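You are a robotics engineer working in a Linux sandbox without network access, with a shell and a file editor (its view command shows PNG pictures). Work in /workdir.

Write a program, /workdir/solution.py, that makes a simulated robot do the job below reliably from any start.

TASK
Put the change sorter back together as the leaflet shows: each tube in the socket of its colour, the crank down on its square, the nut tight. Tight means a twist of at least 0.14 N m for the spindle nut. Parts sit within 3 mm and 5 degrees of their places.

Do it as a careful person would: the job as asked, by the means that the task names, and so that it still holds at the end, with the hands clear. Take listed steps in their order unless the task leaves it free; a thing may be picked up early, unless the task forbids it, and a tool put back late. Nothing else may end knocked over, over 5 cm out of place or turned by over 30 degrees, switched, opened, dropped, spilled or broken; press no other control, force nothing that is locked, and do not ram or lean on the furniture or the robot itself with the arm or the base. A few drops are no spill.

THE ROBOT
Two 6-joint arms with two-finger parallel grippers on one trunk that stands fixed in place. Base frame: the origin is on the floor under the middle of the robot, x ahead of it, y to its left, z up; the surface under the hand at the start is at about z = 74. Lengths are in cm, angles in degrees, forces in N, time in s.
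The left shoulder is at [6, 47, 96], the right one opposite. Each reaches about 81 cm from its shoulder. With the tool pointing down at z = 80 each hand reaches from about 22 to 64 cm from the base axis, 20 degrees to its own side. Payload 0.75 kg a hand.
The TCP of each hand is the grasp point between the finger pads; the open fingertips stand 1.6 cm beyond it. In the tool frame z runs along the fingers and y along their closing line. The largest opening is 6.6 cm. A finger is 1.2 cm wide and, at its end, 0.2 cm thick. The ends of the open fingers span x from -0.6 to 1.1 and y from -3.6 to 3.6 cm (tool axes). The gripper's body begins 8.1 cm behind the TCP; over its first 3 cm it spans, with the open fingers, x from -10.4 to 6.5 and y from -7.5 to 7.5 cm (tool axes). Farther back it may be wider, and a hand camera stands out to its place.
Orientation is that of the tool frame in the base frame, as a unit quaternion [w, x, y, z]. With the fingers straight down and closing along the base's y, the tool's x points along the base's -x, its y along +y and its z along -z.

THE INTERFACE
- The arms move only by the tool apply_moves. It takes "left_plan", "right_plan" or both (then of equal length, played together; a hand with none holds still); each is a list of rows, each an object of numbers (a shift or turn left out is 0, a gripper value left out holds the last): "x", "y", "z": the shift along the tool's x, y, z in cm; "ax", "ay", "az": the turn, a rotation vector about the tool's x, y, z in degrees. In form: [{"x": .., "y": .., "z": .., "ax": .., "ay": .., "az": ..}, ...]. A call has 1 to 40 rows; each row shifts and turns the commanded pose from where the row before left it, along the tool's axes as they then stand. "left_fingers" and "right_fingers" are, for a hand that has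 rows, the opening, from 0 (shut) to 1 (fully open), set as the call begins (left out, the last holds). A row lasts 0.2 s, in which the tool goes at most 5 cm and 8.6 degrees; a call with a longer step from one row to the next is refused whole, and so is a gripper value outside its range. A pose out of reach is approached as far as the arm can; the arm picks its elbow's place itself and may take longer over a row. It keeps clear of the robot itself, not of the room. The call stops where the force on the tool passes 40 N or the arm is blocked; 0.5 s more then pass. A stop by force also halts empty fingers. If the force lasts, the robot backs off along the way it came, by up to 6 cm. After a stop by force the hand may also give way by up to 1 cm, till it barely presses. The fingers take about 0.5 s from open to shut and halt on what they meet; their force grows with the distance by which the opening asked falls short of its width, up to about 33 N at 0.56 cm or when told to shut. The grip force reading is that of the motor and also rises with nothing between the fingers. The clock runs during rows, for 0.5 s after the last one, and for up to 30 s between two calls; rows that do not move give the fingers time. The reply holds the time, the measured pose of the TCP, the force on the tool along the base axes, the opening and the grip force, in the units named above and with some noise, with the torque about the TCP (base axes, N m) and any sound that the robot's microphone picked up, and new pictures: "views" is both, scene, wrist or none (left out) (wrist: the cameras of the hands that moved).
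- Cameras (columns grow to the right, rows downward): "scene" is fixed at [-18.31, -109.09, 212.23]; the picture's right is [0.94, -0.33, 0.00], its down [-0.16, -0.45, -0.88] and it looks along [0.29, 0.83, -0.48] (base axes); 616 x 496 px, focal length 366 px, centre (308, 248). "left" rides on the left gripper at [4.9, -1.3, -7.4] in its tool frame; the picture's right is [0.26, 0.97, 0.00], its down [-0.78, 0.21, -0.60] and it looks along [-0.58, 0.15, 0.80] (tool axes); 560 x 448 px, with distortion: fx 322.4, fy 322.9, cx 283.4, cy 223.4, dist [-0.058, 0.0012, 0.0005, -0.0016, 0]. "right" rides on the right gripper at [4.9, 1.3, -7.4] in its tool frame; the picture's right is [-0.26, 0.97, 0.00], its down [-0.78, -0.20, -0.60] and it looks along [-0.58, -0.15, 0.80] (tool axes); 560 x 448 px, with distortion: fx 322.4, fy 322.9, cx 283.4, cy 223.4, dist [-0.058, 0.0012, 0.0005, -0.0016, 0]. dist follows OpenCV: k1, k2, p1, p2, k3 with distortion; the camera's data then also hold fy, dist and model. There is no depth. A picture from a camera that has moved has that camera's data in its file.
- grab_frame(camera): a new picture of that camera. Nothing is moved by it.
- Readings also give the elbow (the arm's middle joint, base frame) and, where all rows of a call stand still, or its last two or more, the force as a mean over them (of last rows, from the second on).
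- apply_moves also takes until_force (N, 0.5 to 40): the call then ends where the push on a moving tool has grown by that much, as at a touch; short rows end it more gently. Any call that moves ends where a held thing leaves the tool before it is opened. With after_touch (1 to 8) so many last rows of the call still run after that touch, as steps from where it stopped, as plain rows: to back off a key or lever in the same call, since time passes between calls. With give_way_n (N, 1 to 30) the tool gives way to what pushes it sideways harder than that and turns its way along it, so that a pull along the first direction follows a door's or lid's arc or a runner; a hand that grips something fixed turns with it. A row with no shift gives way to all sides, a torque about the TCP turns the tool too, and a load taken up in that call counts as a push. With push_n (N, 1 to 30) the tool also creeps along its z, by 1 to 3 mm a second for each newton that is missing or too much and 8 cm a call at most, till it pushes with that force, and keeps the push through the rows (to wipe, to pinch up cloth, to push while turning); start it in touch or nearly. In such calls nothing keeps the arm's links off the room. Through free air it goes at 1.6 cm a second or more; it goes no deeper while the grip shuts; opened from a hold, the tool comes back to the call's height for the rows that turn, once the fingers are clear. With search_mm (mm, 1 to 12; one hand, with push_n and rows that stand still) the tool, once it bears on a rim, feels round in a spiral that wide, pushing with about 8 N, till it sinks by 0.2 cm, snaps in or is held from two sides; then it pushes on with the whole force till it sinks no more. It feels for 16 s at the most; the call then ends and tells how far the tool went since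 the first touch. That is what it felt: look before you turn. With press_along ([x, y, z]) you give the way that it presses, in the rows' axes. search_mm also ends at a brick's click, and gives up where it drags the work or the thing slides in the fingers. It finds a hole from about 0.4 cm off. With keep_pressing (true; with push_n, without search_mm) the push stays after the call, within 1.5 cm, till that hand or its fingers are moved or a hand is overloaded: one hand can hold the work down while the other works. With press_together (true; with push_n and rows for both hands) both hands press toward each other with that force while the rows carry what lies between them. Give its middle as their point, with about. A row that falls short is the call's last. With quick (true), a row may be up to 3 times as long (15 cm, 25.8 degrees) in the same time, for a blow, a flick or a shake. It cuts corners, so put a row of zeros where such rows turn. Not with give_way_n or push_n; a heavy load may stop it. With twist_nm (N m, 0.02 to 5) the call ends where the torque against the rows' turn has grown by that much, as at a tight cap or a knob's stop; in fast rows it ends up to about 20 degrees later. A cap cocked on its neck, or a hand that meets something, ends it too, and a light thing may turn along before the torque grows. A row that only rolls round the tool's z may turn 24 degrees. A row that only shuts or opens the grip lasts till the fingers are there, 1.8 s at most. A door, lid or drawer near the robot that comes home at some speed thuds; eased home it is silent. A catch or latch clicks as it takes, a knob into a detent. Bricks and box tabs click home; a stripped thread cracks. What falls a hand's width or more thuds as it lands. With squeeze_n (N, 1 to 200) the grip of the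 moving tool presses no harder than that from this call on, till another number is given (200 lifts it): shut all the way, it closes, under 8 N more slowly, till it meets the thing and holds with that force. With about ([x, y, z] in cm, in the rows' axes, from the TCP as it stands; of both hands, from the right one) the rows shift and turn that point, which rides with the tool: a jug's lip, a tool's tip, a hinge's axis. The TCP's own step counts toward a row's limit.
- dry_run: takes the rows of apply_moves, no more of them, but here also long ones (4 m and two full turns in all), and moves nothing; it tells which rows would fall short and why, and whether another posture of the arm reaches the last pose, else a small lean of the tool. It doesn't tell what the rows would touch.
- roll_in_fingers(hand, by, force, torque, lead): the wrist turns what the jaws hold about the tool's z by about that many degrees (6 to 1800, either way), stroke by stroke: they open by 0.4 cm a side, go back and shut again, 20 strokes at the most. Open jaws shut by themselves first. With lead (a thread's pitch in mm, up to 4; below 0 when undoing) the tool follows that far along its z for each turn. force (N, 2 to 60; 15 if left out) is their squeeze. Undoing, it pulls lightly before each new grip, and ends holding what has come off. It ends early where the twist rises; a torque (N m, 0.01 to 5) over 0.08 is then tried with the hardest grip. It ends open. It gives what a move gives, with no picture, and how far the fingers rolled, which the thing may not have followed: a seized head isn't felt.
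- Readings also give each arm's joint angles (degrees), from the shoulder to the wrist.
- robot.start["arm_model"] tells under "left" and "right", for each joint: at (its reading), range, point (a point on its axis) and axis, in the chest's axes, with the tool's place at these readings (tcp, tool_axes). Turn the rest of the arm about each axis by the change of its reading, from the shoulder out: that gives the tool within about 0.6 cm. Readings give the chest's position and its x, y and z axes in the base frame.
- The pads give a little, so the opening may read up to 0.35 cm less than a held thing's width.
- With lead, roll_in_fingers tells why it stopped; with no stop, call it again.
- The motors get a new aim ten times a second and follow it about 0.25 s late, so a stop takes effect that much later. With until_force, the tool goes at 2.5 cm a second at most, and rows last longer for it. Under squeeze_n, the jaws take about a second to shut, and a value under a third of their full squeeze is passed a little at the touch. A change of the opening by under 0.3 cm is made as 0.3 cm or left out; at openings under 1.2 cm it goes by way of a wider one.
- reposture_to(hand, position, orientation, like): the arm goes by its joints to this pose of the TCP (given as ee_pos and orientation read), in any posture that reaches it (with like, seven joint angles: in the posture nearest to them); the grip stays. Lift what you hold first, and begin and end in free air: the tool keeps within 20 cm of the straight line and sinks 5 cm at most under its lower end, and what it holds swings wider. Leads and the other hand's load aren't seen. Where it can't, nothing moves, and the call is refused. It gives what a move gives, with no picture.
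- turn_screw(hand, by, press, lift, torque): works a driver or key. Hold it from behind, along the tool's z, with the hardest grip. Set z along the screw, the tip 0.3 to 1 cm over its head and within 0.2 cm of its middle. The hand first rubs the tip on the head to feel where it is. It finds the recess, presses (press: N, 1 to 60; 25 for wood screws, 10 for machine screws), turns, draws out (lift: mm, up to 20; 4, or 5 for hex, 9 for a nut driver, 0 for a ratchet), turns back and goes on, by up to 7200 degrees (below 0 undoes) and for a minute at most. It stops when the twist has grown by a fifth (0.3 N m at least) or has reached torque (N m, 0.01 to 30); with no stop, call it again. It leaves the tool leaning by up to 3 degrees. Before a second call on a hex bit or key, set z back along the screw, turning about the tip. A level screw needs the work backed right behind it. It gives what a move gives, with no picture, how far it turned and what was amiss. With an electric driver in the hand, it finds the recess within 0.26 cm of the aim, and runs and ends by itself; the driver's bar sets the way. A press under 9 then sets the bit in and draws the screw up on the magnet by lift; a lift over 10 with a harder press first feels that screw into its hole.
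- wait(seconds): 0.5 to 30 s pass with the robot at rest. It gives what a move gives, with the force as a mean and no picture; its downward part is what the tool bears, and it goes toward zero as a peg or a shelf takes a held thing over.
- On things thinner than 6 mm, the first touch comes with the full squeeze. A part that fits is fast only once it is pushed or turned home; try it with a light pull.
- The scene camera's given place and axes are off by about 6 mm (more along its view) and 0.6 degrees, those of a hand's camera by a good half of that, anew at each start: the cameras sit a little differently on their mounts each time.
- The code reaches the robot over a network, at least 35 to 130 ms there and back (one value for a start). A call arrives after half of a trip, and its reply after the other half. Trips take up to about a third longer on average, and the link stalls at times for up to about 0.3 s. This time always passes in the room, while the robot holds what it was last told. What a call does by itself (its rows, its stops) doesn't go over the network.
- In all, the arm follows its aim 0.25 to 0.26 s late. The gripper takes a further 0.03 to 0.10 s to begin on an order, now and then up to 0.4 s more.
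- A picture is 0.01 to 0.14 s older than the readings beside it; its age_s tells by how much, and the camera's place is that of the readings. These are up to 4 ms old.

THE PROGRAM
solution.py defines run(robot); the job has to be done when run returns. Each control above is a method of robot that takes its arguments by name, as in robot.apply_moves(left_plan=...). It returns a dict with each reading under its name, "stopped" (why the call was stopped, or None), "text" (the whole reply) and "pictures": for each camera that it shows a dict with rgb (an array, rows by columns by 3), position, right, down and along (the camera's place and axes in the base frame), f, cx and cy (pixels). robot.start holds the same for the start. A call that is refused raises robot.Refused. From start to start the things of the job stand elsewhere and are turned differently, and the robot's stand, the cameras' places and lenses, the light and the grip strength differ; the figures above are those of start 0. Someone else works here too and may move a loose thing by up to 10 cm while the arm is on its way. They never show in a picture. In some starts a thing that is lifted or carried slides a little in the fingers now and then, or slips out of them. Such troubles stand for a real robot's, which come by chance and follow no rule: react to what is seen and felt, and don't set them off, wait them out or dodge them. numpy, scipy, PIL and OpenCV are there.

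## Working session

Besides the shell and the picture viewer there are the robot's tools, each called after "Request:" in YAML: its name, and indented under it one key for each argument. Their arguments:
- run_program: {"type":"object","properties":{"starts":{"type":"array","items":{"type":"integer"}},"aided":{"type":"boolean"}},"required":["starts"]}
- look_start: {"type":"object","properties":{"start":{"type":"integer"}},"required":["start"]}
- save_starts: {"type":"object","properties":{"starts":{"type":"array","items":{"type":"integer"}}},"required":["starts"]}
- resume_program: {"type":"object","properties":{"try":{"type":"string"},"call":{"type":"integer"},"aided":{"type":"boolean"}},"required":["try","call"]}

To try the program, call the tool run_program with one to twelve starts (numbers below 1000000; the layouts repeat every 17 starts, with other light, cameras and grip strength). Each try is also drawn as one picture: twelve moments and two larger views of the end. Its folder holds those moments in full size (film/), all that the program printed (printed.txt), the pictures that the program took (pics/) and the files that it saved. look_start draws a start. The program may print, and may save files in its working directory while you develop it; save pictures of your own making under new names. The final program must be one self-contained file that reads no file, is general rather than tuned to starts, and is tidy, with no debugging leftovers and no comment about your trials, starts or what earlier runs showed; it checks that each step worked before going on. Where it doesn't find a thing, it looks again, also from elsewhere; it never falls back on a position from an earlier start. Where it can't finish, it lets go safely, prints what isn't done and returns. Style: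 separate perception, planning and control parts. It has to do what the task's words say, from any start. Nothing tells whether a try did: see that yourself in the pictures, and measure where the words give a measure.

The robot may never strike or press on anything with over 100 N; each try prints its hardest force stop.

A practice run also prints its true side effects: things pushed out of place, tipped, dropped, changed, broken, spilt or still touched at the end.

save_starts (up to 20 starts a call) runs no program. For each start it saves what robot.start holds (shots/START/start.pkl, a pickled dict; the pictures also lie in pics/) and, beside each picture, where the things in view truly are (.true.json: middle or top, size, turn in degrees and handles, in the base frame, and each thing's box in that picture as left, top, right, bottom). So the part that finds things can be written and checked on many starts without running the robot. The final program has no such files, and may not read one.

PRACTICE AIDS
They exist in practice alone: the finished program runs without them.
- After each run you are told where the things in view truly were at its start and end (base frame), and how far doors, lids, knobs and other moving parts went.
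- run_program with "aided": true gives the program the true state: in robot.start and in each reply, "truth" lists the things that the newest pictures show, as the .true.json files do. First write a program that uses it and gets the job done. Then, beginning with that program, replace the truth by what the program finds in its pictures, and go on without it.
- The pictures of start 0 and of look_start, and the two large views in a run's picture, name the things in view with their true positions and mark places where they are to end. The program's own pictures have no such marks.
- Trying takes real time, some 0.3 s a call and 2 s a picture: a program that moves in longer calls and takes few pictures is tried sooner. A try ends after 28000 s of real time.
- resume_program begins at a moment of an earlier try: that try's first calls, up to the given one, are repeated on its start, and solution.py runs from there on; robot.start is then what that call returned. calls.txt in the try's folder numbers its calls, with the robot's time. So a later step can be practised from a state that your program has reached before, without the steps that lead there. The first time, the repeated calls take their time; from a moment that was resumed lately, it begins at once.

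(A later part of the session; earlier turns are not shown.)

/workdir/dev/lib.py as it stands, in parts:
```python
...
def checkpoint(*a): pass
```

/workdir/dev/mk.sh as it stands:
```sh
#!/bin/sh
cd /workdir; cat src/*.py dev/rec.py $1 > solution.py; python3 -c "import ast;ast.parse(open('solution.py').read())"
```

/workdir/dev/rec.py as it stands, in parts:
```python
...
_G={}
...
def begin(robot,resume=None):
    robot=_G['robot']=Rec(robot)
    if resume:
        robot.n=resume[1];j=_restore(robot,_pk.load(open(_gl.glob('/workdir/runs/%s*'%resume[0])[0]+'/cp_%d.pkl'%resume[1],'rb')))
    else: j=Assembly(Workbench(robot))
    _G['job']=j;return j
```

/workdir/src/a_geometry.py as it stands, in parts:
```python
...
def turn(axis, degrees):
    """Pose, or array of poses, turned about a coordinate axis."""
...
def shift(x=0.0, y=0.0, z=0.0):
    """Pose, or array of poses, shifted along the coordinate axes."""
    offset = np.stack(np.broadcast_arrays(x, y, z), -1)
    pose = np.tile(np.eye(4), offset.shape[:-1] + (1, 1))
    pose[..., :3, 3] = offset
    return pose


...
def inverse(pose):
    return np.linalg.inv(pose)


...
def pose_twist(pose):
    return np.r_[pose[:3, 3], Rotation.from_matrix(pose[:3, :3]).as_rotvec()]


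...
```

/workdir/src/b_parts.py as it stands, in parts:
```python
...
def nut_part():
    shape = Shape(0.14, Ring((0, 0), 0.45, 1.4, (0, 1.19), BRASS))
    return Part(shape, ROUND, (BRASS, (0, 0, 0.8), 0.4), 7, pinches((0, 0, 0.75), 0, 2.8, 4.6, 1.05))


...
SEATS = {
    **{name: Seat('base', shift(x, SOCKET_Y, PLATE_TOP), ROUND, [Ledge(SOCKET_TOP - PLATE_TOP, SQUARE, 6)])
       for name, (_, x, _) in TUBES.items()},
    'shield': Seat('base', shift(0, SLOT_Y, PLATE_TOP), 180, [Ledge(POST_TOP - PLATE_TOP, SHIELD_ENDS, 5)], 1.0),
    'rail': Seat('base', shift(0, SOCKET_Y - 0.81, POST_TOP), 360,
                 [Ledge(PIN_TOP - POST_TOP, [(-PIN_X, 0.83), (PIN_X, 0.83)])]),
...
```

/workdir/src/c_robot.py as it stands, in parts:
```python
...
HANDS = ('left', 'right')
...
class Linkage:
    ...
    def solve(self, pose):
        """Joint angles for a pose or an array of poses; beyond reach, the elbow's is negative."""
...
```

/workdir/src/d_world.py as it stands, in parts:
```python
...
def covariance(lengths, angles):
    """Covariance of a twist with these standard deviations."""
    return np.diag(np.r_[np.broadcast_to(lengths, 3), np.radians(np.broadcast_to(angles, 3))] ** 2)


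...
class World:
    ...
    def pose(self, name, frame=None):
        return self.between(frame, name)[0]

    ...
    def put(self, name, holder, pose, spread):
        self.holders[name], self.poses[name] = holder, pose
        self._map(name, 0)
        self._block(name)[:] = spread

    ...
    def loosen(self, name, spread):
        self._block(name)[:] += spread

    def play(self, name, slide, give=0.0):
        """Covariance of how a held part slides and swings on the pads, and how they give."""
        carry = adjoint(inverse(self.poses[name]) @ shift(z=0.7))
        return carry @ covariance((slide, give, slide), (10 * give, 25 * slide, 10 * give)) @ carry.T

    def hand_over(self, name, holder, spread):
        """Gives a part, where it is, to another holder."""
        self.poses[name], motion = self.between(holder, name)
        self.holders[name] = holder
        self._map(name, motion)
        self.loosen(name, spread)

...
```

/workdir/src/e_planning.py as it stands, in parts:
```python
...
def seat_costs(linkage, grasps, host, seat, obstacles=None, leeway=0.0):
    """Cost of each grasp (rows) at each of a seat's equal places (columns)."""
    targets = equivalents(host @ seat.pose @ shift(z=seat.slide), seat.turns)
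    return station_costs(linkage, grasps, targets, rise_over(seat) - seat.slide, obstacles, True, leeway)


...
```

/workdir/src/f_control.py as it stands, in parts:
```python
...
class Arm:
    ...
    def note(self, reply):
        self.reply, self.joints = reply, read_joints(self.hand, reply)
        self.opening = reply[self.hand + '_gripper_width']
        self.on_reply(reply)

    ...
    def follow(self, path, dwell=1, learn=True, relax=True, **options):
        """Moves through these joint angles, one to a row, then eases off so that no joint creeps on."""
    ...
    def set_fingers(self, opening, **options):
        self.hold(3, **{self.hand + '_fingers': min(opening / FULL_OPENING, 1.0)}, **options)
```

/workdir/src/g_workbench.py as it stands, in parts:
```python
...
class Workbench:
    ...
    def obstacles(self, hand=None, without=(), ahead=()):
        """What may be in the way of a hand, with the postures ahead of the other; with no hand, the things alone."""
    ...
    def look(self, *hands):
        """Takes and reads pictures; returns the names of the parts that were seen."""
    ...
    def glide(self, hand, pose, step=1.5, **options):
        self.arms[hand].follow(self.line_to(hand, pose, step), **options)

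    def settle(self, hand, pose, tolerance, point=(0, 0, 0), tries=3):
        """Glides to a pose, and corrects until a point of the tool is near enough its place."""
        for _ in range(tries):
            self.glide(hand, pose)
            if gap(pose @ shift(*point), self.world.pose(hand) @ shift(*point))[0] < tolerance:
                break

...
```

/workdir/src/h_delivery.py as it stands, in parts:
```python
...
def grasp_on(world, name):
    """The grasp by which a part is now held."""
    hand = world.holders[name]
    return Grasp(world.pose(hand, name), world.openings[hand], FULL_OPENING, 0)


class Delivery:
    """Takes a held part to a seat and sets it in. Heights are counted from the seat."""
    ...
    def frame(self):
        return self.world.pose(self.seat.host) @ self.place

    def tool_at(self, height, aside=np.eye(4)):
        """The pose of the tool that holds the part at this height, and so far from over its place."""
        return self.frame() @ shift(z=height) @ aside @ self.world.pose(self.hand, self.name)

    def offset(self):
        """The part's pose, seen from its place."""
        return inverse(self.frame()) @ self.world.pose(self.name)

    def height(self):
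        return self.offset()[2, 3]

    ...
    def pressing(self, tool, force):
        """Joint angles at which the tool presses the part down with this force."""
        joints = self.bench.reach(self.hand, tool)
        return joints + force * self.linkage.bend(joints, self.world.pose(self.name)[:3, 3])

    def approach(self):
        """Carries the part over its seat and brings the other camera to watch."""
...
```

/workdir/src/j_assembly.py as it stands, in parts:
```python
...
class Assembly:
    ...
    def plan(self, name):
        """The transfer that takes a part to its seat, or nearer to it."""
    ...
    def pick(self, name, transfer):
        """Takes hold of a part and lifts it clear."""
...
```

```bash
cd /workdir; cat > dev/sm.sh <<'EOF'
#!/bin/sh
# usage: sm.sh runprefix : notable lines of each log
for d in /workdir/runs/$1*; do echo "== $d $(tail -1 $d/log.txt | cut -c1-100)"; grep -E "rouble|TROUBLE|lose|False|Error|table|pick (shi|bow|dis|cra|nut)" $d/log.txt | cut -c1-130; done
EOF
chmod +x dev/sm.sh; dev/sm.sh 025
```

```text
== /workdir/runs/025_start37 284  606 CHECKPOINT done crank
103  248 pick shield left 2.19 lean 10 tip 0 base
120  284 landed shield 0 [0.12 -0.05 7.74 | 0.1 -0.2 -0.2] -0.03 False
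154  353 pick bowl right 4.48 lean 45 tip 0 base
156  360 trouble the bowl is not where it was
158  362 lose bowl
161  373 pick bowl right 4.55 lean 45 tip 0 base
178  408 landed bowl 0 [-0.13 0.08 7.67 | 0.9 1.0 -0.1] 0.42 False
183  415 landed bowl 1 [-0.19 0.35 7.63 | 2.6 2.0 -0.5] 0.38 False
188  423 landed bowl 2 [-0.23 0.22 7.63 | 0.7 1.2 -0.8] 0.38 False
194  431 landed bowl 3 [-0.27 0.18 7.59 | 2.1 1.7 0.3] 0.34 False
199  438 landed bowl 4 [-0.02 0.15 7.46 | 1.5 1.1 3.4] 0.21 False
205  447 landed bowl 5 [-0.26 0.06 7.52 | 1.1 1.4 -1.0] 0.27 False
223  475 pick disc right 4.67 lean 50 tip 0 base
238  509 landed disc 0 [-0.18 0.04 6.80 | -0.1 -0.1 0.3] -0.02 False
252  531 released disc True [-0.14 -0.53 0.28 | 0.7 -0.3 -0.7] False
254  538 pick crank left 4.01 lean 25 tip 0 disc
274  590 landed crank 0 [0.07 -0.21 0.74 | -0.3 -0.8 -0.1] -0.06 False
== /workdir/runs/025_start41 233  509 CHECKPOINT done crank
109  254 pick shield left 2.09 lean 20 tip 0 base
154  343 pick bowl right 2.46 lean 25 tip 0 base
186  413 pick disc right 2.62 lean 30 tip 0 base
211  464 pick crank right 4.06 lean 30 tip 0 disc
== /workdir/runs/025_start42 304  614 CHECKPOINT done crank
112  246 pick shield left 18.35 lean 50 tip 30 base
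129  281 landed shield 0 [-0.07 -0.04 7.68 | 0.1 0.3 -0.2] -0.09 False
135  289 landed shield 1 [-0.07 -0.13 7.76 | -0.2 0.3 0.2] -0.01 False
141  298 landed shield 2 [-0.15 -0.15 7.78 | -0.1 0.2 -1.3] 0.01 False
146  306 landed shield 3 [-0.08 -0.16 7.76 | -0.3 0.3 1.0] -0.01 False
152  314 landed shield 4 [0.03 -0.10 7.75 | 0.0 0.0 -1.2] -0.02 False
157  322 landed shield 5 [-0.20 -0.36 7.79 | -0.1 0.4 1.7] 0.02 False
174  351 trouble the rail is not where it was
178  355 trouble the rail is not where it was
180  357 lose rail
203  413 pick bowl right 2.81 lean 35 tip 0 base
230  463 pick disc right 3.05 lean 35 tip 0 base
238  478 trouble the right arm was stopped (stopped in row 6 (right hand): the held thing left the tool; the commanded pose is now
240  480 lose disc
245  495 pick disc right 3.04 lean 35 tip 0 base
270  545 pick crank right 4.54 lean 30 tip 0 disc
289  590 landed crank 0 [-0.08 -0.07 0.82 | 0.2 0.4 0.1] 0.02 False
295  599 landed crank 1 [-0.04 -0.15 0.82 | 0.2 0.3 -0.0] 0.02 False
== /workdir/runs/025_start44 306  694 CHECKPOINT done crank
109  259 pick shield left 2.36 lean 20 tip 0 base
146  345 trouble the left arm was stopped (stopped in row 7 (left hand): the held thing left the tool; the commanded pose is now t
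147  345 lose rail
170  402 trouble in seat the base is not where it was
171  404 trouble the base is not where it was
173  406 lose base
175  413 trouble the left arm was stopped (stopped in row 28 (left hand): the held thing left the tool; the commanded pose is now 
176  414 lose rail
200  470 trouble the left arm was stopped (stopped in row 6 (left hand): the held thing left the tool; the commanded pose is now t
201  471 lose rail
228  532 pick bowl right 2.57 lean 30 tip 0 base
259  595 pick disc right 2.86 lean 35 tip 0 base
283  645 pick crank right 4.22 lean 30 tip 0 disc
```

```bash
cd /workdir && cat > dev/e15.py <<'EOF'
def tru(r):
    return [(np.round(t['centre'],2).tolist(),t['yaw'],t.get('foot_top_z'),{k:v for k,v in t.items() if k not in('name','centre','yaw','foot_top_z','box','size')}) for t in (r.get('truth') or []) if isinstance(t,dict) and 'nut' in t['name']]
def run(robot):
    j=begin(robot,('025_start41',233));b=j.bench;w=j.world;R=_G['robot']
    try:
        tr=j.plan('nut');j.pick('nut',tr)
        note(type(R.last.get('truth')),str(R.last.get('truth'))[:1500])
        d=Delivery(b,'nut',SEATS['nut']);hand=d.hand;arm=d.arm;L=d.linkage
        yaws=np.arange(0,360,15);c=seat_costs(L,[grasp_on(w,'nut')],w.pose('base'),SEATS['nut'],b.obstacles(without=['nut']))[0];note('costs',c)
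        ok=c<14;i=int(c.argmin());hi=lo=i
        while ok[(hi+1)%24] and hi-i<4: hi+=1
        while ok[(lo-1)%24] and i-lo<4: lo-=1
        note('range',lo*15,hi*15)
        d.place=SEATS['nut'].pose@turn('z',hi*15);span=(hi-lo)*15
        d.approach();ledge=SEATS['nut'].ledges[0];d.TRIES=1
        j.memo=dict(place=d.place,span=span,hand=hand);checkpoint('hover nut')
        b.settle(hand,d.tool_at(ledge.height+.5),.1);d.look(.02);note('aim',pose_twist(d.offset()),tru(R.last))
        arm.follow([d.pressing(d.tool_at(ledge.height+h),f) for h,f in [(.2,0),(0,0),(-.2,.3),(-.4,.6),(-.6,1)]],learn=False)
        d.look(.05);note('landed',pose_twist(d.offset()),tru(R.last))
        h=d.height();grip=w.pose(hand,'nut')
        def tool(a,h): return d.frame()@shift(z=h)@turn('z',a)@grip
        for k in range(8):
            arm.follow([d.pressing(tool(-a,h),1.5) for a in np.arange(0,span+1,7.5)],learn=False)
            tq=R.last[hand+'_wrist_torque'];d.look(.05);h=d.height();note('stroke',k,pose_twist(d.offset()),tq,R.last[hand+'_force'],tru(R.last))
            b.glide(hand,tool(-span,h),learn=False)
            w.hand_over('nut','base',covariance(.05,2));arm.set_fingers(3.8)
            arm.follow([L.solve(tool(-a,h)) for a in np.arange(span,-1,-7.5)])
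            b.look(*HANDS);h=d.height();note('back',k,pose_twist(d.offset()),tru(R.last))
            arm.set_fingers(0);w.put('nut',hand,inverse(w.pose(hand))@d.frame()@shift(z=h),0);w.loosen('nut',w.play('nut',.05,.03))
            checkpoint('stroke')
    except (Trouble,Defeat) as e: note('TROUBLE',e)
    except Exception: note(_tb.format_exc())
EOF
sed -i 's/Ring((0, 0), 0.45, 1.4, (0, 1.19), BRASS)/Ring((0, 0), 0.45, 1.4, (0, 1.19), BRASS)/' src/b_parts.py; dev/mk.sh dev/e15.py
```

```text
(no output)
```

Request:
resume_program:
  try: "025_start41"
  call: 233
  aided: true

```text
start 41: the program ran to its end; ended at 598 s after 53 calls; force stops 0; side effects: sorter crank is still touched; picture: runs/026_start41/film.png
truly, at the start (base frame, cm): change sorter base middle [46.0, 2.3, 83.5], turned -86.0 degrees; dime tube middle [29.9, 31.3, 77.7], turned 167.0 degrees; penny tube middle [51.0, 29.9, 77.7], turned -18.0 degrees; nickel tube middle [32.1, 21.6, 77.7], turned -146.0 degrees; quarter tube middle [50.6, 43.5, 77.7], turned -39.0 degrees; front shield middle [62.1, 26.9, 78.2], turned -64.0 degrees; coin rail middle [42.3, 25.4, 74.8], turned -94.0 degrees; hopper bowl middle [41.8, -20.8, 75.9], turned 121.0 degrees; pocket disc middle [59.7, -34.0, 76.7], turned 85.0 degrees; hand crank middle [36.6, -37.0, 75.6], turned -76.0 degrees; spindle nut middle [28.9, -6.1, 74.7], turned 80.0 degrees; shield stand middle [62.3, 27.0, 75.1], turned -64.0 degrees
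truly, at the end (base frame, cm): change sorter base middle [48.1, 1.3, 83.5], turned -76.0 degrees; dime tube middle [41.6, 5.5, 79.7], turned -12.0 degrees; penny tube middle [42.5, 2.0, 79.7], turned -66.0 degrees; front shield middle [40.4, -0.5, 79.8], turned -76.0 degrees; coin rail middle [42.2, -0.1, 84.6], turned -76.0 degrees; hopper bowl middle [49.3, 1.7, 87.7], turned -77.0 degrees; pocket disc middle [49.8, 1.7, 89.0], turned 142.0 degrees; hand crank middle [50.4, 2.3, 92.5], turned 47.0 degrees; spindle nut middle [49.8, 4.5, 88.2], turned -139.0 degrees; shield stand middle [62.4, 27.0, 75.1], turned -64.0 degrees; leaflet middle [83.6, -15.2, 87.3], turned -77.0 degrees
```

```bash
cd /workdir && ls src dev runs | head -150 && wc -l src/*.py
```

```text
dev:
b1.py
b2.py
b3.py
b4.py
ba.py
base_fit.pkl
base_fit2.pkl
bmodel.py
c1.py
camu.py
d1.py
d2.py
d3.py
e1.py
e10.py
e11.py
e12.py
e13.py
e14.py
e15.py
e2.py
e3.py
e4.py
e5.py
e6.py
e7.py
e8.py
e9.py
exlib.py
f1.py
f2.py
fing.pkl
fit_bowl.pkl
fit_crank.pkl
fit_disc.pkl
fit_nut.pkl
fit_rail.pkl
fit_shield.pkl
fit_stand.pkl
fit_tube.pkl
g1.py
g2.py
hsv.pkl
k1.py
k2.py
k3.py
k4.py
k5.py
lay.py
lib.py
mk.sh
ml.py
mont.py
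p1.py
p2.py
p3.py
p3r.py
p4.py
p5.py
pmodel.py
r_base.py
r_shield.py
rec.py
refit.py
s1.py
s2.py
s3.py
sm.sh
sub.py
t2.py
t_plan.py
trk.py
v1.py
v2.py
v3.py
v4.py
w1.py
w2.py

runs:
002_start0
003_start0
004_start2
005_start7
006_start8
007_start1
007_start3
008_start1
008_start3
009_start7
010_start7
012_start17
012_start18
013_start19
013_start20
013_start21
013_start22
013_start23
013_start24
013_start25
013_start26
014_start27
014_start28
014_start29
014_start30
014_start31
014_start32
014_start33
014_start34
015_start19
015_start20
015_start21
015_start22
016_start19
016_start20
017_start20
017_start22
017_start24
017_start27
018_start20
018_start22
018_start24
018_start27
019_start27
020_start20
021_start27
022_start20
023_start20
024_start37
024_start39
024_start42
024_start44
025_start37
025_start41
025_start42
025_start44
026_start41

src:
a_geometry.py
b_parts.py
c_robot.py
d_perception.py
d_world.py
e_planning.py
f_control.py
g_workbench.py
h_delivery.py
j_assembly.py
  218 src/a_geometry.py
  153 src/b_parts.py
  152 src/c_robot.py
  242 src/d_perception.py
  303 src/d_world.py
  219 src/e_planning.py
  100 src/f_control.py
  168 src/g_workbench.py
  156 src/h_delivery.py
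  157 src/j_assembly.py
 1868 total
```

```bash
cd /workdir && cat dev/e15.py && cat runs/026_start41/log.txt | cut -c1-260
```

```text
def tru(r):
    return [(np.round(t['centre'],2).tolist(),t['yaw'],t.get('foot_top_z'),{k:v for k,v in t.items() if k not in('name','centre','yaw','foot_top_z','box','size')}) for t in (r.get('truth') or []) if isinstance(t,dict) and 'nut' in t['name']]
def run(robot):
    j=begin(robot,('025_start41',233));b=j.bench;w=j.world;R=_G['robot']
    try:
        tr=j.plan('nut');j.pick('nut',tr)
        note(type(R.last.get('truth')),str(R.last.get('truth'))[:1500])
        d=Delivery(b,'nut',SEATS['nut']);hand=d.hand;arm=d.arm;L=d.linkage
        yaws=np.arange(0,360,15);c=seat_costs(L,[grasp_on(w,'nut')],w.pose('base'),SEATS['nut'],b.obstacles(without=['nut']))[0];note('costs',c)
        ok=c<14;i=int(c.argmin());hi=lo=i
        while ok[(hi+1)%24] and hi-i<4: hi+=1
        while ok[(lo-1)%24] and i-lo<4: lo-=1
        note('range',lo*15,hi*15)
        d.place=SEATS['nut'].pose@turn('z',hi*15);span=(hi-lo)*15
        d.approach();ledge=SEATS['nut'].ledges[0];d.TRIES=1
        j.memo=dict(place=d.place,span=span,hand=hand);checkpoint('hover nut')
        b.settle(hand,d.tool_at(ledge.height+.5),.1);d.look(.02);note('aim',pose_twist(d.offset()),tru(R.last))
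        arm.follow([d.pressing(d.tool_at(ledge.height+h),f) for h,f in [(.2,0),(0,0),(-.2,.3),(-.4,.6),(-.6,1)]],learn=False)
        d.look(.05);note('landed',pose_twist(d.offset()),tru(R.last))
        h=d.height();grip=w.pose(hand,'nut')
        def tool(a,h): return d.frame()@shift(z=h)@turn('z',a)@grip
        for k in range(8):
            arm.follow([d.pressing(tool(-a,h),1.5) for a in np.arange(0,span+1,7.5)],learn=False)
            tq=R.last[hand+'_wrist_torque'];d.look(.05);h=d.height();note('stroke',k,pose_twist(d.offset()),tq,R.last[hand+'_force'],tru(R.last))
            b.glide(hand,tool(-span,h),learn=False)
            w.hand_over('nut','base',covariance(.05,2));arm.set_fingers(3.8)
            arm.follow([L.solve(tool(-a,h)) for a in np.arange(span,-1,-7.5)])
            b.look(*HANDS);h=d.height();note('back',k,pose_twist(d.offset()),tru(R.last))
            arm.set_fingers(0);w.put('nut',hand,inverse(w.pose(hand))@d.frame()@shift(z=h),0);w.loosen('nut',w.play('nut',.05,.03))
            checkpoint('stroke')
    except (Trouble,Defeat) as e: note('TROUBLE',e)
    except Exception: note(_tb.format_exc())
233  509 pick nut right 6.33 lean 30 tip 0 base
239  522 grip nut 2.66 2.80 [0.04 0.00 -0.01 | 0.0 0.1 -0.0]
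241  525 <class 'list'> [{'name': 'change sorter base', 'centre': [46.0, 2.3, 83.5], 'size': [19.0, 18.0, 19.0], 'yaw': -86.0, 'tilt': 0, 'foot_top_z': [74.0, 93.0]}, {'name': 'dime tube', 'centre': [40.3, 7.6, 79.7], 'size': [2.3, 2.3, 7.5], 'yaw': -22.0, 'ti
241  525 delivery nut base 4.99
241  525 costs [inf inf inf inf inf inf inf inf inf inf inf inf inf inf inf inf inf inf inf inf inf inf inf inf]
241  525 range 0 0
245  538 CHECKPOINT hover nut
249  543 aim [0.26 -0.17 1.58 | -0.4 -0.9 0.3] [([47.5, 2.2, 93.7], -169.0, [93.0, 94.4], {'tilt': 1})]
251  546 landed [0.04 -0.04 1.58 | 0.5 0.3 0.2] [([47.6, 2.4, 93.7], -169.0, [92.9, 94.4], {'tilt': 1})]
253  549 stroke 0 [0.04 -0.02 1.58 | 0.0 -0.2 0.1] [-0.07, -0.1, -0.01] [2.7, 3.3, 5.7] [([47.7, 2.4, 93.7], -169.0, [93.0, 94.4], {'tilt': 0})]
257  554 back 0 [-0.05 0.05 2.00 | 0.4 0.3 0.2] [([47.9, 5.8, 88.2], -138.0, [86.2, 90.1], {'tilt': 90})]
258  556 CHECKPOINT stroke
260  558 stroke 1 [-0.06 0.04 2.00 | -0.6 -0.9 0.2] [0.24, -0.27, 0.01] [2.1, 1.5, 1.0] [([44.5, 2.8, 88.2], 41.0, [86.2, 90.2], {'tilt': 90})]
264  564 back 1 [-0.05 0.03 1.92 | -0.6 -0.5 0.2] [([44.5, 2.7, 88.2], 41.0, [86.2, 90.1], {'tilt': 90})]
265  566 CHECKPOINT stroke
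267  568 stroke 2 [0.21 -0.08 0.92 | -0.5 -0.7 -0.4] [-0.1, 0.06, -0.01] [7.1, 4.0, 5.4] [([44.5, 2.7, 88.2], 41.0, [86.2, 90.2], {'tilt': 90})]
271  574 back 2 [-0.01 0.01 1.00 | 0.2 0.5 -0.4] [([44.5, 2.7, 88.2], 41.0, [86.2, 90.2], {'tilt': 90})]
272  576 CHECKPOINT stroke
274  578 stroke 3 [0.13 -0.22 0.20 | -0.3 -0.7 -0.0] [0.0, -0.01, 0.02] [-1.7, -3.0, 0.5] [([44.5, 2.7, 88.2], 41.0, [86.2, 90.2], {'tilt': 90})]
278  585 back 3 [0.09 -0.21 0.14 | -0.4 0.1 0.0] [([49.1, 5.2, 88.2], -130.0, [86.2, 90.1], {'tilt': 90})]
279  588 CHECKPOINT stroke
281  590 stroke 4 [0.40 -0.13 -1.45 | -0.9 -1.1 -0.6] [0.01, -0.01, -0.03] [4.4, 3.5, 1.6] [([49.1, 5.2, 88.2], -130.0, [86.2, 90.1], {'tilt': 90})]
285  595 back 4 [0.10 -0.02 -1.42 | 0.3 0.3 -0.2] [([49.8, 4.5, 88.2], -139.0, [86.5, 89.9], {'tilt': 90})]
286  598 CHECKPOINT stroke
286  598 TROUBLE the right hand cannot reach far enough
```

```bash
cd /workdir && cat src/a_geometry.py src/b_parts.py
```

```text
"""Puts the change sorter together: tubes, shield, rail, bowl, disc, crank, nut.

Lengths are in cm and angles in degrees. A pose is a 4 x 4 matrix; a twist is a
shift followed by a rotation vector in radians.
"""
from collections import namedtuple
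from itertools import product

import cv2
import numpy as np
from scipy.spatial.transform import Rotation


# =============================================================================
# Geometry
# =============================================================================

def turn(axis, degrees):
    """Pose, or array of poses, turned about a coordinate axis."""
    angle = np.radians(degrees)
    i, j = {'x': (1, 2), 'y': (2, 0), 'z': (0, 1)}[axis]
    pose = np.tile(np.eye(4), np.shape(angle) + (1, 1))
    pose[..., i, i] = pose[..., j, j] = np.cos(angle)
    pose[..., j, i] = np.sin(angle)
    pose[..., i, j] = -np.sin(angle)
    return pose


def shift(x=0.0, y=0.0, z=0.0):
    """Pose, or array of poses, shifted along the coordinate axes."""
    offset = np.stack(np.broadcast_arrays(x, y, z), -1)
    pose = np.tile(np.eye(4), offset.shape[:-1] + (1, 1))
    pose[..., :3, 3] = offset
    return pose


DOWN = turn('y', 180)


def inverse(pose):
    return np.linalg.inv(pose)


def transform(pose, points):
    """Points (n x 3) carried by a pose, or by each of an array of poses."""
    return points @ np.swapaxes(pose[..., :3, :3], -1, -2) + pose[..., None, :3, 3]


def about(point, pose):
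    """A turn, or array of turns, about this point in place of the origin."""
    return shift(*point) @ pose @ shift(*np.negative(point))


def twist_pose(twist):
    pose = shift(*twist[:3])
    pose[:3, :3] = cv2.Rodrigues(np.array(twist[3:], float))[0]
    return pose


def pose_twist(pose):
    return np.r_[pose[:3, 3], Rotation.from_matrix(pose[:3, :3]).as_rotvec()]


def adjoint(pose):
    """Matrix that takes a twist from the axes of a pose to those of its parent."""
    rotation = pose[:3, :3]
    matrix = np.zeros((6, 6))
    matrix[:3, :3] = matrix[3:, 3:] = rotation
    matrix[:3, 3:] = np.cross(pose[:3, 3], rotation.T).T
    return matrix


def gap(first, second):
    """Distance and angle between two poses."""
    twist = pose_twist(inverse(first) @ second)
    return np.linalg.norm(twist[:3]), np.degrees(np.linalg.norm(twist[3:]))


def yaw_of(pose):
    return np.degrees(np.arctan2(pose[1, 0], pose[0, 0]))


def lean_of(pose):
    """Angle between the z axis of a pose and the vertical."""
    return np.degrees(np.arccos(np.clip(pose[..., 2, 2], -1, 1)))


def wrap(degrees, period=360):
    return (degrees + period / 2) % period - period / 2


def unit(vectors):
    return vectors / np.maximum(np.linalg.norm(vectors, axis=-1, keepdims=True), 1e-9)


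Box = namedtuple('Box', 'x y z colour bevel', defaults=[0.03])
Ring = namedtuple('Ring', 'centre inner outer z colour bevel', defaults=[0.03])
Hole = namedtuple('Hole', 'centre radius z')
Outline = namedtuple('Outline', 'points tangents outward rim colours probes')


class Shape:
    """A rigid body made of boxes and upright rings, sampled along its edges."""

    def __init__(self, step, *pieces):
        self.step = step
        self.edges, self.walls, self.boxes, self.rings = [], [], [], []
        for piece in pieces:
            {Box: self._add_box, Ring: self._add_ring, Hole: self._add_hole}[type(piece)](*piece)
        self.edges = np.vstack(self.edges)
        self.walls = np.vstack(self.walls or [np.zeros((0, 5))])
        self.boxes = np.reshape(self.boxes, (-1, 8))
        self.rings = np.reshape(self.rings, (-1, 7))
        points = self.edges[:, :3]
        self.low, self.high = points.min(0), points.max(0)
        self.centre, self.radius = (self.low + self.high) / 2, np.linalg.norm(self.high - self.low) / 2
        self.samples = points[np.unique(np.round(points / 1.3), axis=0, return_index=True)[1]]

    def _stations(self, low, high):
        count = max(1, round((high - low) / self.step))
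        return low + (np.arange(count) + 0.5) / count * (high - low)

    def _add_edge(self, points, tangent, first_normal, second_normal, bevel, colour):
        vectors = np.broadcast_arrays(points, tangent, first_normal, second_normal)
        self.edges.append(np.hstack([*vectors, np.tile([bevel, colour], (len(points), 1))]))

    def _add_box(self, x, y, z, colour, bevel):
        limits, axes = np.sort([x, y, z], axis=1).astype(float), np.eye(3)
        self.boxes.append([*limits[:, 0], *limits[:, 1], bevel, colour])
        for along, i, j in product(range(3), (0, 1), (0, 1)):
            u, v = (along + 1) % 3, (along + 2) % 3
            low, high = limits[along]
            if high - low >= 0.35:
                points = (self._stations(low + bevel, high - bevel)[:, None] * axes[along]
                          + limits[u, i] * axes[u] + limits[v, j] * axes[v])
                self._add_edge(points, axes[along], (2 * i - 1) * axes[u], (2 * j - 1) * axes[v],
                               bevel, colour)

    def _add_circle(self, centre, radius, z, up, outward, bevel, colour):
        count = max(14, round(2 * np.pi * radius / self.step))
        radial = turn('z', np.arange(count) * 360 / count)[:, :3, 0]
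        self._add_edge(np.r_[centre, z] + radius * radial, np.cross([0, 0, 1], radial),
                       [0, 0, up], outward * radial, bevel, colour)

    def _add_ring(self, centre, inner, outer, z, colour, bevel):
        self.rings.append([*centre, *z, inner, outer, bevel])
        for level, up in zip(z, (-1, 1)):
            self._add_circle(centre, outer, level, up, 1, bevel, colour)
            if inner > 0:
                self._add_circle(centre, inner, level, up, -1, 0, ANY)
        levels = self._stations(z[0] + bevel, z[1] - bevel)
        self.walls.append([[*centre, level, outer, colour] for level in levels])

    def _add_hole(self, centre, radius, z):
        self._add_circle(centre, radius, z, 1, -1, 0, ANY)

    def outline(self, eye):
        """Edge points that face the eye; rim marks those on a silhouette."""
        points, tangents, first, second, bevel, colours = np.split(self.edges, [3, 6, 9, 12, 13], 1)
        sight = unit(eye - points)
        faces = np.stack([(first * sight).sum(1) > 0, (second * sight).sum(1) > 0])
        rim, facing = faces[0] != faces[1], faces.any(0)
        middle = unit(first + second)
        outward = unit(np.cross(tangents, sight))
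        outward *= np.sign((outward * middle).sum(1, keepdims=True))
        points = points + bevel * (np.where(rim[:, None], outward, middle) - first - second)
        probes = points + (0.04 + 0.3 * bevel) * middle
        groups = [[column[facing] for column in (points, tangents, outward, rim, colours[:, 0], probes)]]

        offset = eye[:2] - self.walls[:, :2]
        ratio = self.walls[:, 3] / np.maximum(np.linalg.norm(offset, axis=1), 1e-6)
        walls, offset, ratio = self.walls[ratio < 0.83], offset[ratio < 0.83], ratio[ratio < 0.83]
        for side in (-1, 1):
            angle = np.arctan2(offset[:, 1], offset[:, 0]) + side * np.arccos(ratio)
            outward = np.c_[np.cos(angle), np.sin(angle), 0 * angle]
            points = walls[:, :3] + walls[:, 3:4] * outward
            groups.append([points, np.tile([0, 0, 1.0], (len(walls), 1)), outward,
                           np.ones(len(walls), bool), walls[:, 4], points + 0.04 * outward])
        return Outline(*map(np.concatenate, zip(*groups)))

    def hides(self, points, eye):
        """Which of the points this body hides from the eye."""
        ray = eye - points
        ray[np.abs(ray) < 1e-9] = 1e-9
        hidden = np.zeros(len(points), bool)
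        for box in self.boxes[self.boxes[:, 7] != GLASS]:
            inset = 0.3 * box[6]
            low, high = (box[:3] + inset - points) / ray, (box[3:6] - inset - points) / ray
            hidden |= (np.maximum(np.minimum(low, high).max(1), 0)
                       < np.minimum(np.maximum(low, high).min(1), 1))
        a = (ray[:, :2] ** 2).sum(1)
        for x, y, bottom, top, inner, outer, bevel in self.rings:
            offset = points[:, :2] - [x, y]
            b, c = (offset * ray[:, :2]).sum(1), (offset ** 2).sum(1)
            root = np.sqrt(np.maximum(b * b - a * (c - outer ** 2), 0))
            low = (bottom + 0.3 * bevel - points[:, 2]) / ray[:, 2]
            high = (top - 0.3 * bevel - points[:, 2]) / ray[:, 2]
            enter = np.maximum(np.maximum(np.minimum(low, high), (-b - root) / a), 0)
            leave = np.minimum(np.minimum(np.maximum(low, high), (-b + root) / a), 1)
            widest = np.maximum(a * enter ** 2 + 2 * b * enter, a * leave ** 2 + 2 * b * leave) + c
            hidden |= (enter < leave) & (widest > inner ** 2)
        return hidden

    def distance(self, points):
        """Signed distance from each point to the body."""
        def outside(excess):
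            return np.linalg.norm(np.maximum(excess, 0), axis=1) + np.minimum(excess.max(1), 0)

        nearest = np.full(len(points), np.inf)
        for box in self.boxes:
            nearest = np.minimum(nearest, outside(np.maximum(box[:3] - points, points - box[3:6])))
        for x, y, bottom, top, inner, outer, _ in self.rings:
            radial = np.hypot(points[:, 0] - x, points[:, 1] - y)
            excess = np.c_[np.maximum(radial - outer, inner - radial if inner else -outer),
                           np.maximum(bottom - points[:, 2], points[:, 2] - top)]
            nearest = np.minimum(nearest, outside(excess))
        return nearest


# =============================================================================
# Models of the parts
# =============================================================================
# Each part's frame has its origin on the underside and z up. On the base, x runs
# along the row of sockets and -y is the front.

ANY, GLASS, TEAL, GREEN, RED, BLUE, ORANGE, YELLOW, CREAM, BLACK, BRASS, WOOD, STEEL = range(13)

FEET, PLATE_TOP, POST_TOP, TOWER_TOP, LUG_TOP = 0.22, 1.97, 9.74, 11.75, 12.44
SOCKET_Y, SOCKET_TOP, SLOT_Y = -5.31, 3.0, -7.905
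SPINDLE, SPINDLE_TOP = (0, 1.73), 19.0
PIN_X, PIN_TOP = 8.41, 11.0
TUBE_HEIGHT, STAND_FLOOR, STRIP_LEVEL = 7.48, 0.4, 7.0
BOWL_FLOOR, HUB_TOP, SQUARE_TOP = 0.43, 4.57, 5.37
# Colour, place of the socket along the row, and radius of each tube.
TUBES = {'quarter tube': (ORANGE, 5.60, 1.455), 'dime tube': (GREEN, -5.60, 1.135),
         'nickel tube': (BLUE, 1.71, 1.30), 'penny tube': (RED, -2.00, 1.19)}
ROUND = 15

# pose: the tool in the part's frame; width: of the part between the pads;
# opening: of the fingers on the way in; cost: how much it is to be avoided.
Grasp = namedtuple('Grasp', 'pose width opening cost')
# symmetry: the turn about z that leaves the part the same; key: a colour to seek it by, and
# where on the part, give or take, its middle lies; patch: how much of it shows, in square cm;
# swivel: how far it may turn about z as the fingers shut on it.
Part = namedtuple('Part', 'shape symmetry key patch grasps swivel', defaults=[(), 0])


def pinches(point, heading, width, opening, depth, cost=0.0, steepest=50):
    """Grasps that close across the heading and lean along it, with the point on the pads."""
    grasps = []
    for way, lean in product((0, 180), range(-steepest, steepest + 1, 5)):
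        if abs(lean) > 20 or lean % 10 == 0:
            pose = (shift(*point) @ turn('z', heading + way) @ turn('y', -lean) @ DOWN
                    @ shift(-0.2 * depth, 0, -depth))
            grasps.append(Grasp(pose, width, opening, cost + (lean / 30) ** 2 + 0.3 * (lean < 0)))
    return grasps


def base_part():
    pieces = [Box((-9.5, 9.5), (-9.0, 9.0), (FEET, PLATE_TOP), TEAL, 0.49),
              Box((-3.38, 3.38), (-2.6, 8.42), (1.37, TOWER_TOP), TEAL, 0.4),
              Ring(SPINDLE, 0, 0.39, (TOWER_TOP - 0.3, 18.87), STEEL, 0.25)]
    for colour, x, radius in TUBES.values():
        pieces.append(Ring((x, SOCKET_Y), radius + 0.07, radius + 0.36, (PLATE_TOP, SOCKET_TOP), colour, 0))
    for side in (-1, 1):
        post = (1.67, POST_TOP)
        pieces += [Box((side * 0.91, side * 1.5), (7.24, 8.32), (TOWER_TOP - 0.3, LUG_TOP), TEAL, 0.08),
                   Box((side * 7.73, side * 8.27), (-7.66, -4.21), post, TEAL),
                   Box((side * 7.73, side * 8.27), (-8.79, -8.15), post, TEAL),
                   Box((side * 8.27, side * 9.11), (-8.79, -4.21), post, TEAL),
                   Ring((side * PIN_X, SOCKET_Y + 0.02), 0, 0.305, (POST_TOP - 0.2, 10.87), STEEL, 0.2)]
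    return Part(Shape(0.45, *pieces), 360, (TEAL, (0, 0.5, 4.5), 3.5), 380)


def tube_part(colour, radius):
    shape = Shape(0.25, Ring((0, 0), radius - 0.2, radius, (0, TUBE_HEIGHT), colour, 0.04))
    grasps = pinches((0, 0, TUBE_HEIGHT - 0.7), 0, 2 * radius, 2 * radius + 2.2, 0.8, steepest=70)
    return Part(shape, ROUND, (colour, (0, 0, TUBE_HEIGHT / 2), 0.8), 14, grasps)


def stand_part():
    blocks = [Box((x * 4.71, x * 6.27), (y * 0.275, y * 1.03), (0.25, 2.15), WOOD)
              for x, y in product((-1, 1), repeat=2)]
    plate = Box((-7.5, 7.5), (-2.97, 2.97), (0, 0.35), WOOD)
    return Part(Shape(0.3, plate, *blocks), 180, (WOOD, (0, 0, 0.5), 1.5), 70)


def shield_part():
    shape = Shape(0.25, Box((-8.2, 8.2), (-0.19, 0.19), (6.42, 7.61), BLACK),
                  Box((-8.2, 8.2), (-0.19, 0.19), (0, 6.42), GLASS, 0))
    grasps = [grasp for x in (0, -2, 2, -4, 4, -5.5, 5.5)
              for grasp in pinches((x, 0, STRIP_LEVEL), 0, 0.4, 3.2, 0.5, (x / 4) ** 2, 70)]
    return Part(shape, 180, (BLACK, (0, 0, STRIP_LEVEL), 1.5), 14, grasps)


def rail_part():
    holes = [Hole((x, 0.83), radius - 0.205, 0.47) for _, x, radius in TUBES.values()]
    holes += [Hole((side * PIN_X, 0.83), 0.37, 0.47) for side in (-1, 1)]
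    shape = Shape(0.3, Box((-9.1, 9.1), (-2.57, 2.57), (0, 0.47), STEEL),
                  Box((-9.1, 9.1), (-2.57, -2.21), (0.45, 1.6), YELLOW),
                  Box((-9.1, 9.1), (2.29, 2.57), (0.37, 1.29), STEEL), *holes)
    grasps = [grasp for x in (0, -2.5, 2.5, -5, 5)
              for grasp in pinches((x, -2.39, 1.2), 0, 0.36, 2.2, 1.1, (x / 4) ** 2)]
    return Part(shape, 360, (YELLOW, (0, -2.39, 1.2), 1.5), 14, grasps)


def bowl_part():
    spout = [Box((-1.53, 1.53), (-7.44, -7.16), (0, 1.34), RED),
             Box((-1.43, 1.43), (-7.34, -5.0), (0, 0.3), RED, 0)]
    spout += [Box((side * 1.26, side * 1.53), (-7.44, -5.0), (0, 1.34), RED) for side in (-1, 1)]
    shape = Shape(0.3, Ring((0, 0), 4.915, 5.25, (0, 3.8), CREAM, 0.04),
                  Ring((0, 0), 0.476, 5.0, (0, BOWL_FLOOR), CREAM, 0),
                  Box((-0.79, 0.79), (5.0, 6.6), (0, 0.45), CREAM), *spout)
    grasps = [grasp for angle in range(0, 360, 15)
              for grasp in pinches(turn('z', angle)[:3, :3] @ [5.08, 0, 2.8], angle + 90, 0.34, 2.6, 0.6)]
    return Part(shape, 360, (CREAM, (0, 0, 2.2), 1.2), 95, grasps, 3)


def disc_part():
    shape = Shape(0.22, Ring((0, 0), 0, 4.6, (0, 0.41), BLACK),
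                  Ring((0, 0), 0, 1.52, (0.2, HUB_TOP), BLACK),
                  Box((-0.9, 0.9), (-0.9, 0.9), (HUB_TOP - 0.2, SQUARE_TOP), STEEL),
                  Hole((0, 0), 0.47, SQUARE_TOP))
    grasps = [grasp for heading in range(0, 90, ROUND)
              for grasp in pinches((0, 0, 3.6), heading, 3.05, 5.2, 0.6, steepest=60)]
    return Part(shape, 90, (BLACK, (0, 0, 0.8), 1.2), 60, grasps, 3)


def crank_part():
    frame = [box for side in (-1, 1)
             for box in (Box((side * 0.99, side * 1.6), (-1.6, 1.6), (0, 0.78), STEEL),
                         Box((-0.99, 0.99), (side * 0.99, side * 1.6), (0, 0.78), STEEL))]
    shape = Shape(0.2, Box((1.6, 6.42), (-0.59, 0.59), (0, 0.75), STEEL),
                  Ring((5.64, 0), 0, 0.69, (0.75, 3.12), RED, 0.08),
                  Ring((-3.1, 0), 0, 1.57, (0, 0.79), STEEL), *frame)
    return Part(shape, 360, (RED, (5.64, 0, 2.0), 0.4), 3, pinches((0, 0, 0.5), 0, 3.2, 5.0, 1.25))


def nut_part():
    shape = Shape(0.14, Ring((0, 0), 0.45, 1.4, (0, 1.19), BRASS))
    return Part(shape, ROUND, (BRASS, (0, 0, 0.8), 0.4), 7, pinches((0, 0, 0.75), 0, 2.8, 4.6, 1.05))


PARTS = {'base': base_part(),
         **{name: tube_part(colour, radius) for name, (colour, _, radius) in TUBES.items()},
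         'stand': stand_part(), 'shield': shield_part(), 'rail': rail_part(), 'bowl': bowl_part(),
         'disc': disc_part(), 'crank': crank_part(), 'nut': nut_part()}

# Where a part may catch on its way down. height: above its place; corners: where on its underside;
# tilt: how far its near side is dipped to find the way in; swing: how far it is turned to and fro.
Ledge = namedtuple('Ledge', 'height corners tilt swing', defaults=[[(0, 0)], 0, 0])
# host: what takes the part; pose: its place in the host's frame; turns: the turn about z between
# equal places; slide: the last stretch, which it may go by itself.
Seat = namedtuple('Seat', 'host pose turns ledges slide', defaults=[(), 0])
DISC_LEVEL = TOWER_TOP + BOWL_FLOOR
NUT_LEVEL = DISC_LEVEL + SQUARE_TOP
SQUARE, SHIELD_ENDS = list(product((-1, 1), repeat=2)), [(-8.2, 0), (8.2, 0)]
STAND_SEAT = Seat('stand', shift(z=STAND_FLOOR), 180, [Ledge(1.75, SHIELD_ENDS, 5)])
# In the leaflet's order.
SEATS = {
    **{name: Seat('base', shift(x, SOCKET_Y, PLATE_TOP), ROUND, [Ledge(SOCKET_TOP - PLATE_TOP, SQUARE, 6)])
       for name, (_, x, _) in TUBES.items()},
    'shield': Seat('base', shift(0, SLOT_Y, PLATE_TOP), 180, [Ledge(POST_TOP - PLATE_TOP, SHIELD_ENDS, 5)], 1.0),
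    'rail': Seat('base', shift(0, SOCKET_Y - 0.81, POST_TOP), 360,
                 [Ledge(PIN_TOP - POST_TOP, [(-PIN_X, 0.83), (PIN_X, 0.83)])]),
    'bowl': Seat('base', shift(*SPINDLE, TOWER_TOP), 360,
                 [Ledge(SPINDLE_TOP - TOWER_TOP), Ledge(LUG_TOP - TOWER_TOP, [(0, 6)], swing=2)]),
    'disc': Seat('base', shift(*SPINDLE, DISC_LEVEL), ROUND, [Ledge(SPINDLE_TOP - DISC_LEVEL)]),
    'crank': Seat('disc', shift(z=HUB_TOP), 90, [Ledge(SQUARE_TOP - HUB_TOP, SQUARE, -5)]),
    'nut': Seat('base', shift(*SPINDLE, NUT_LEVEL), ROUND, [Ledge(SPINDLE_TOP - NUT_LEVEL)]),
}
```

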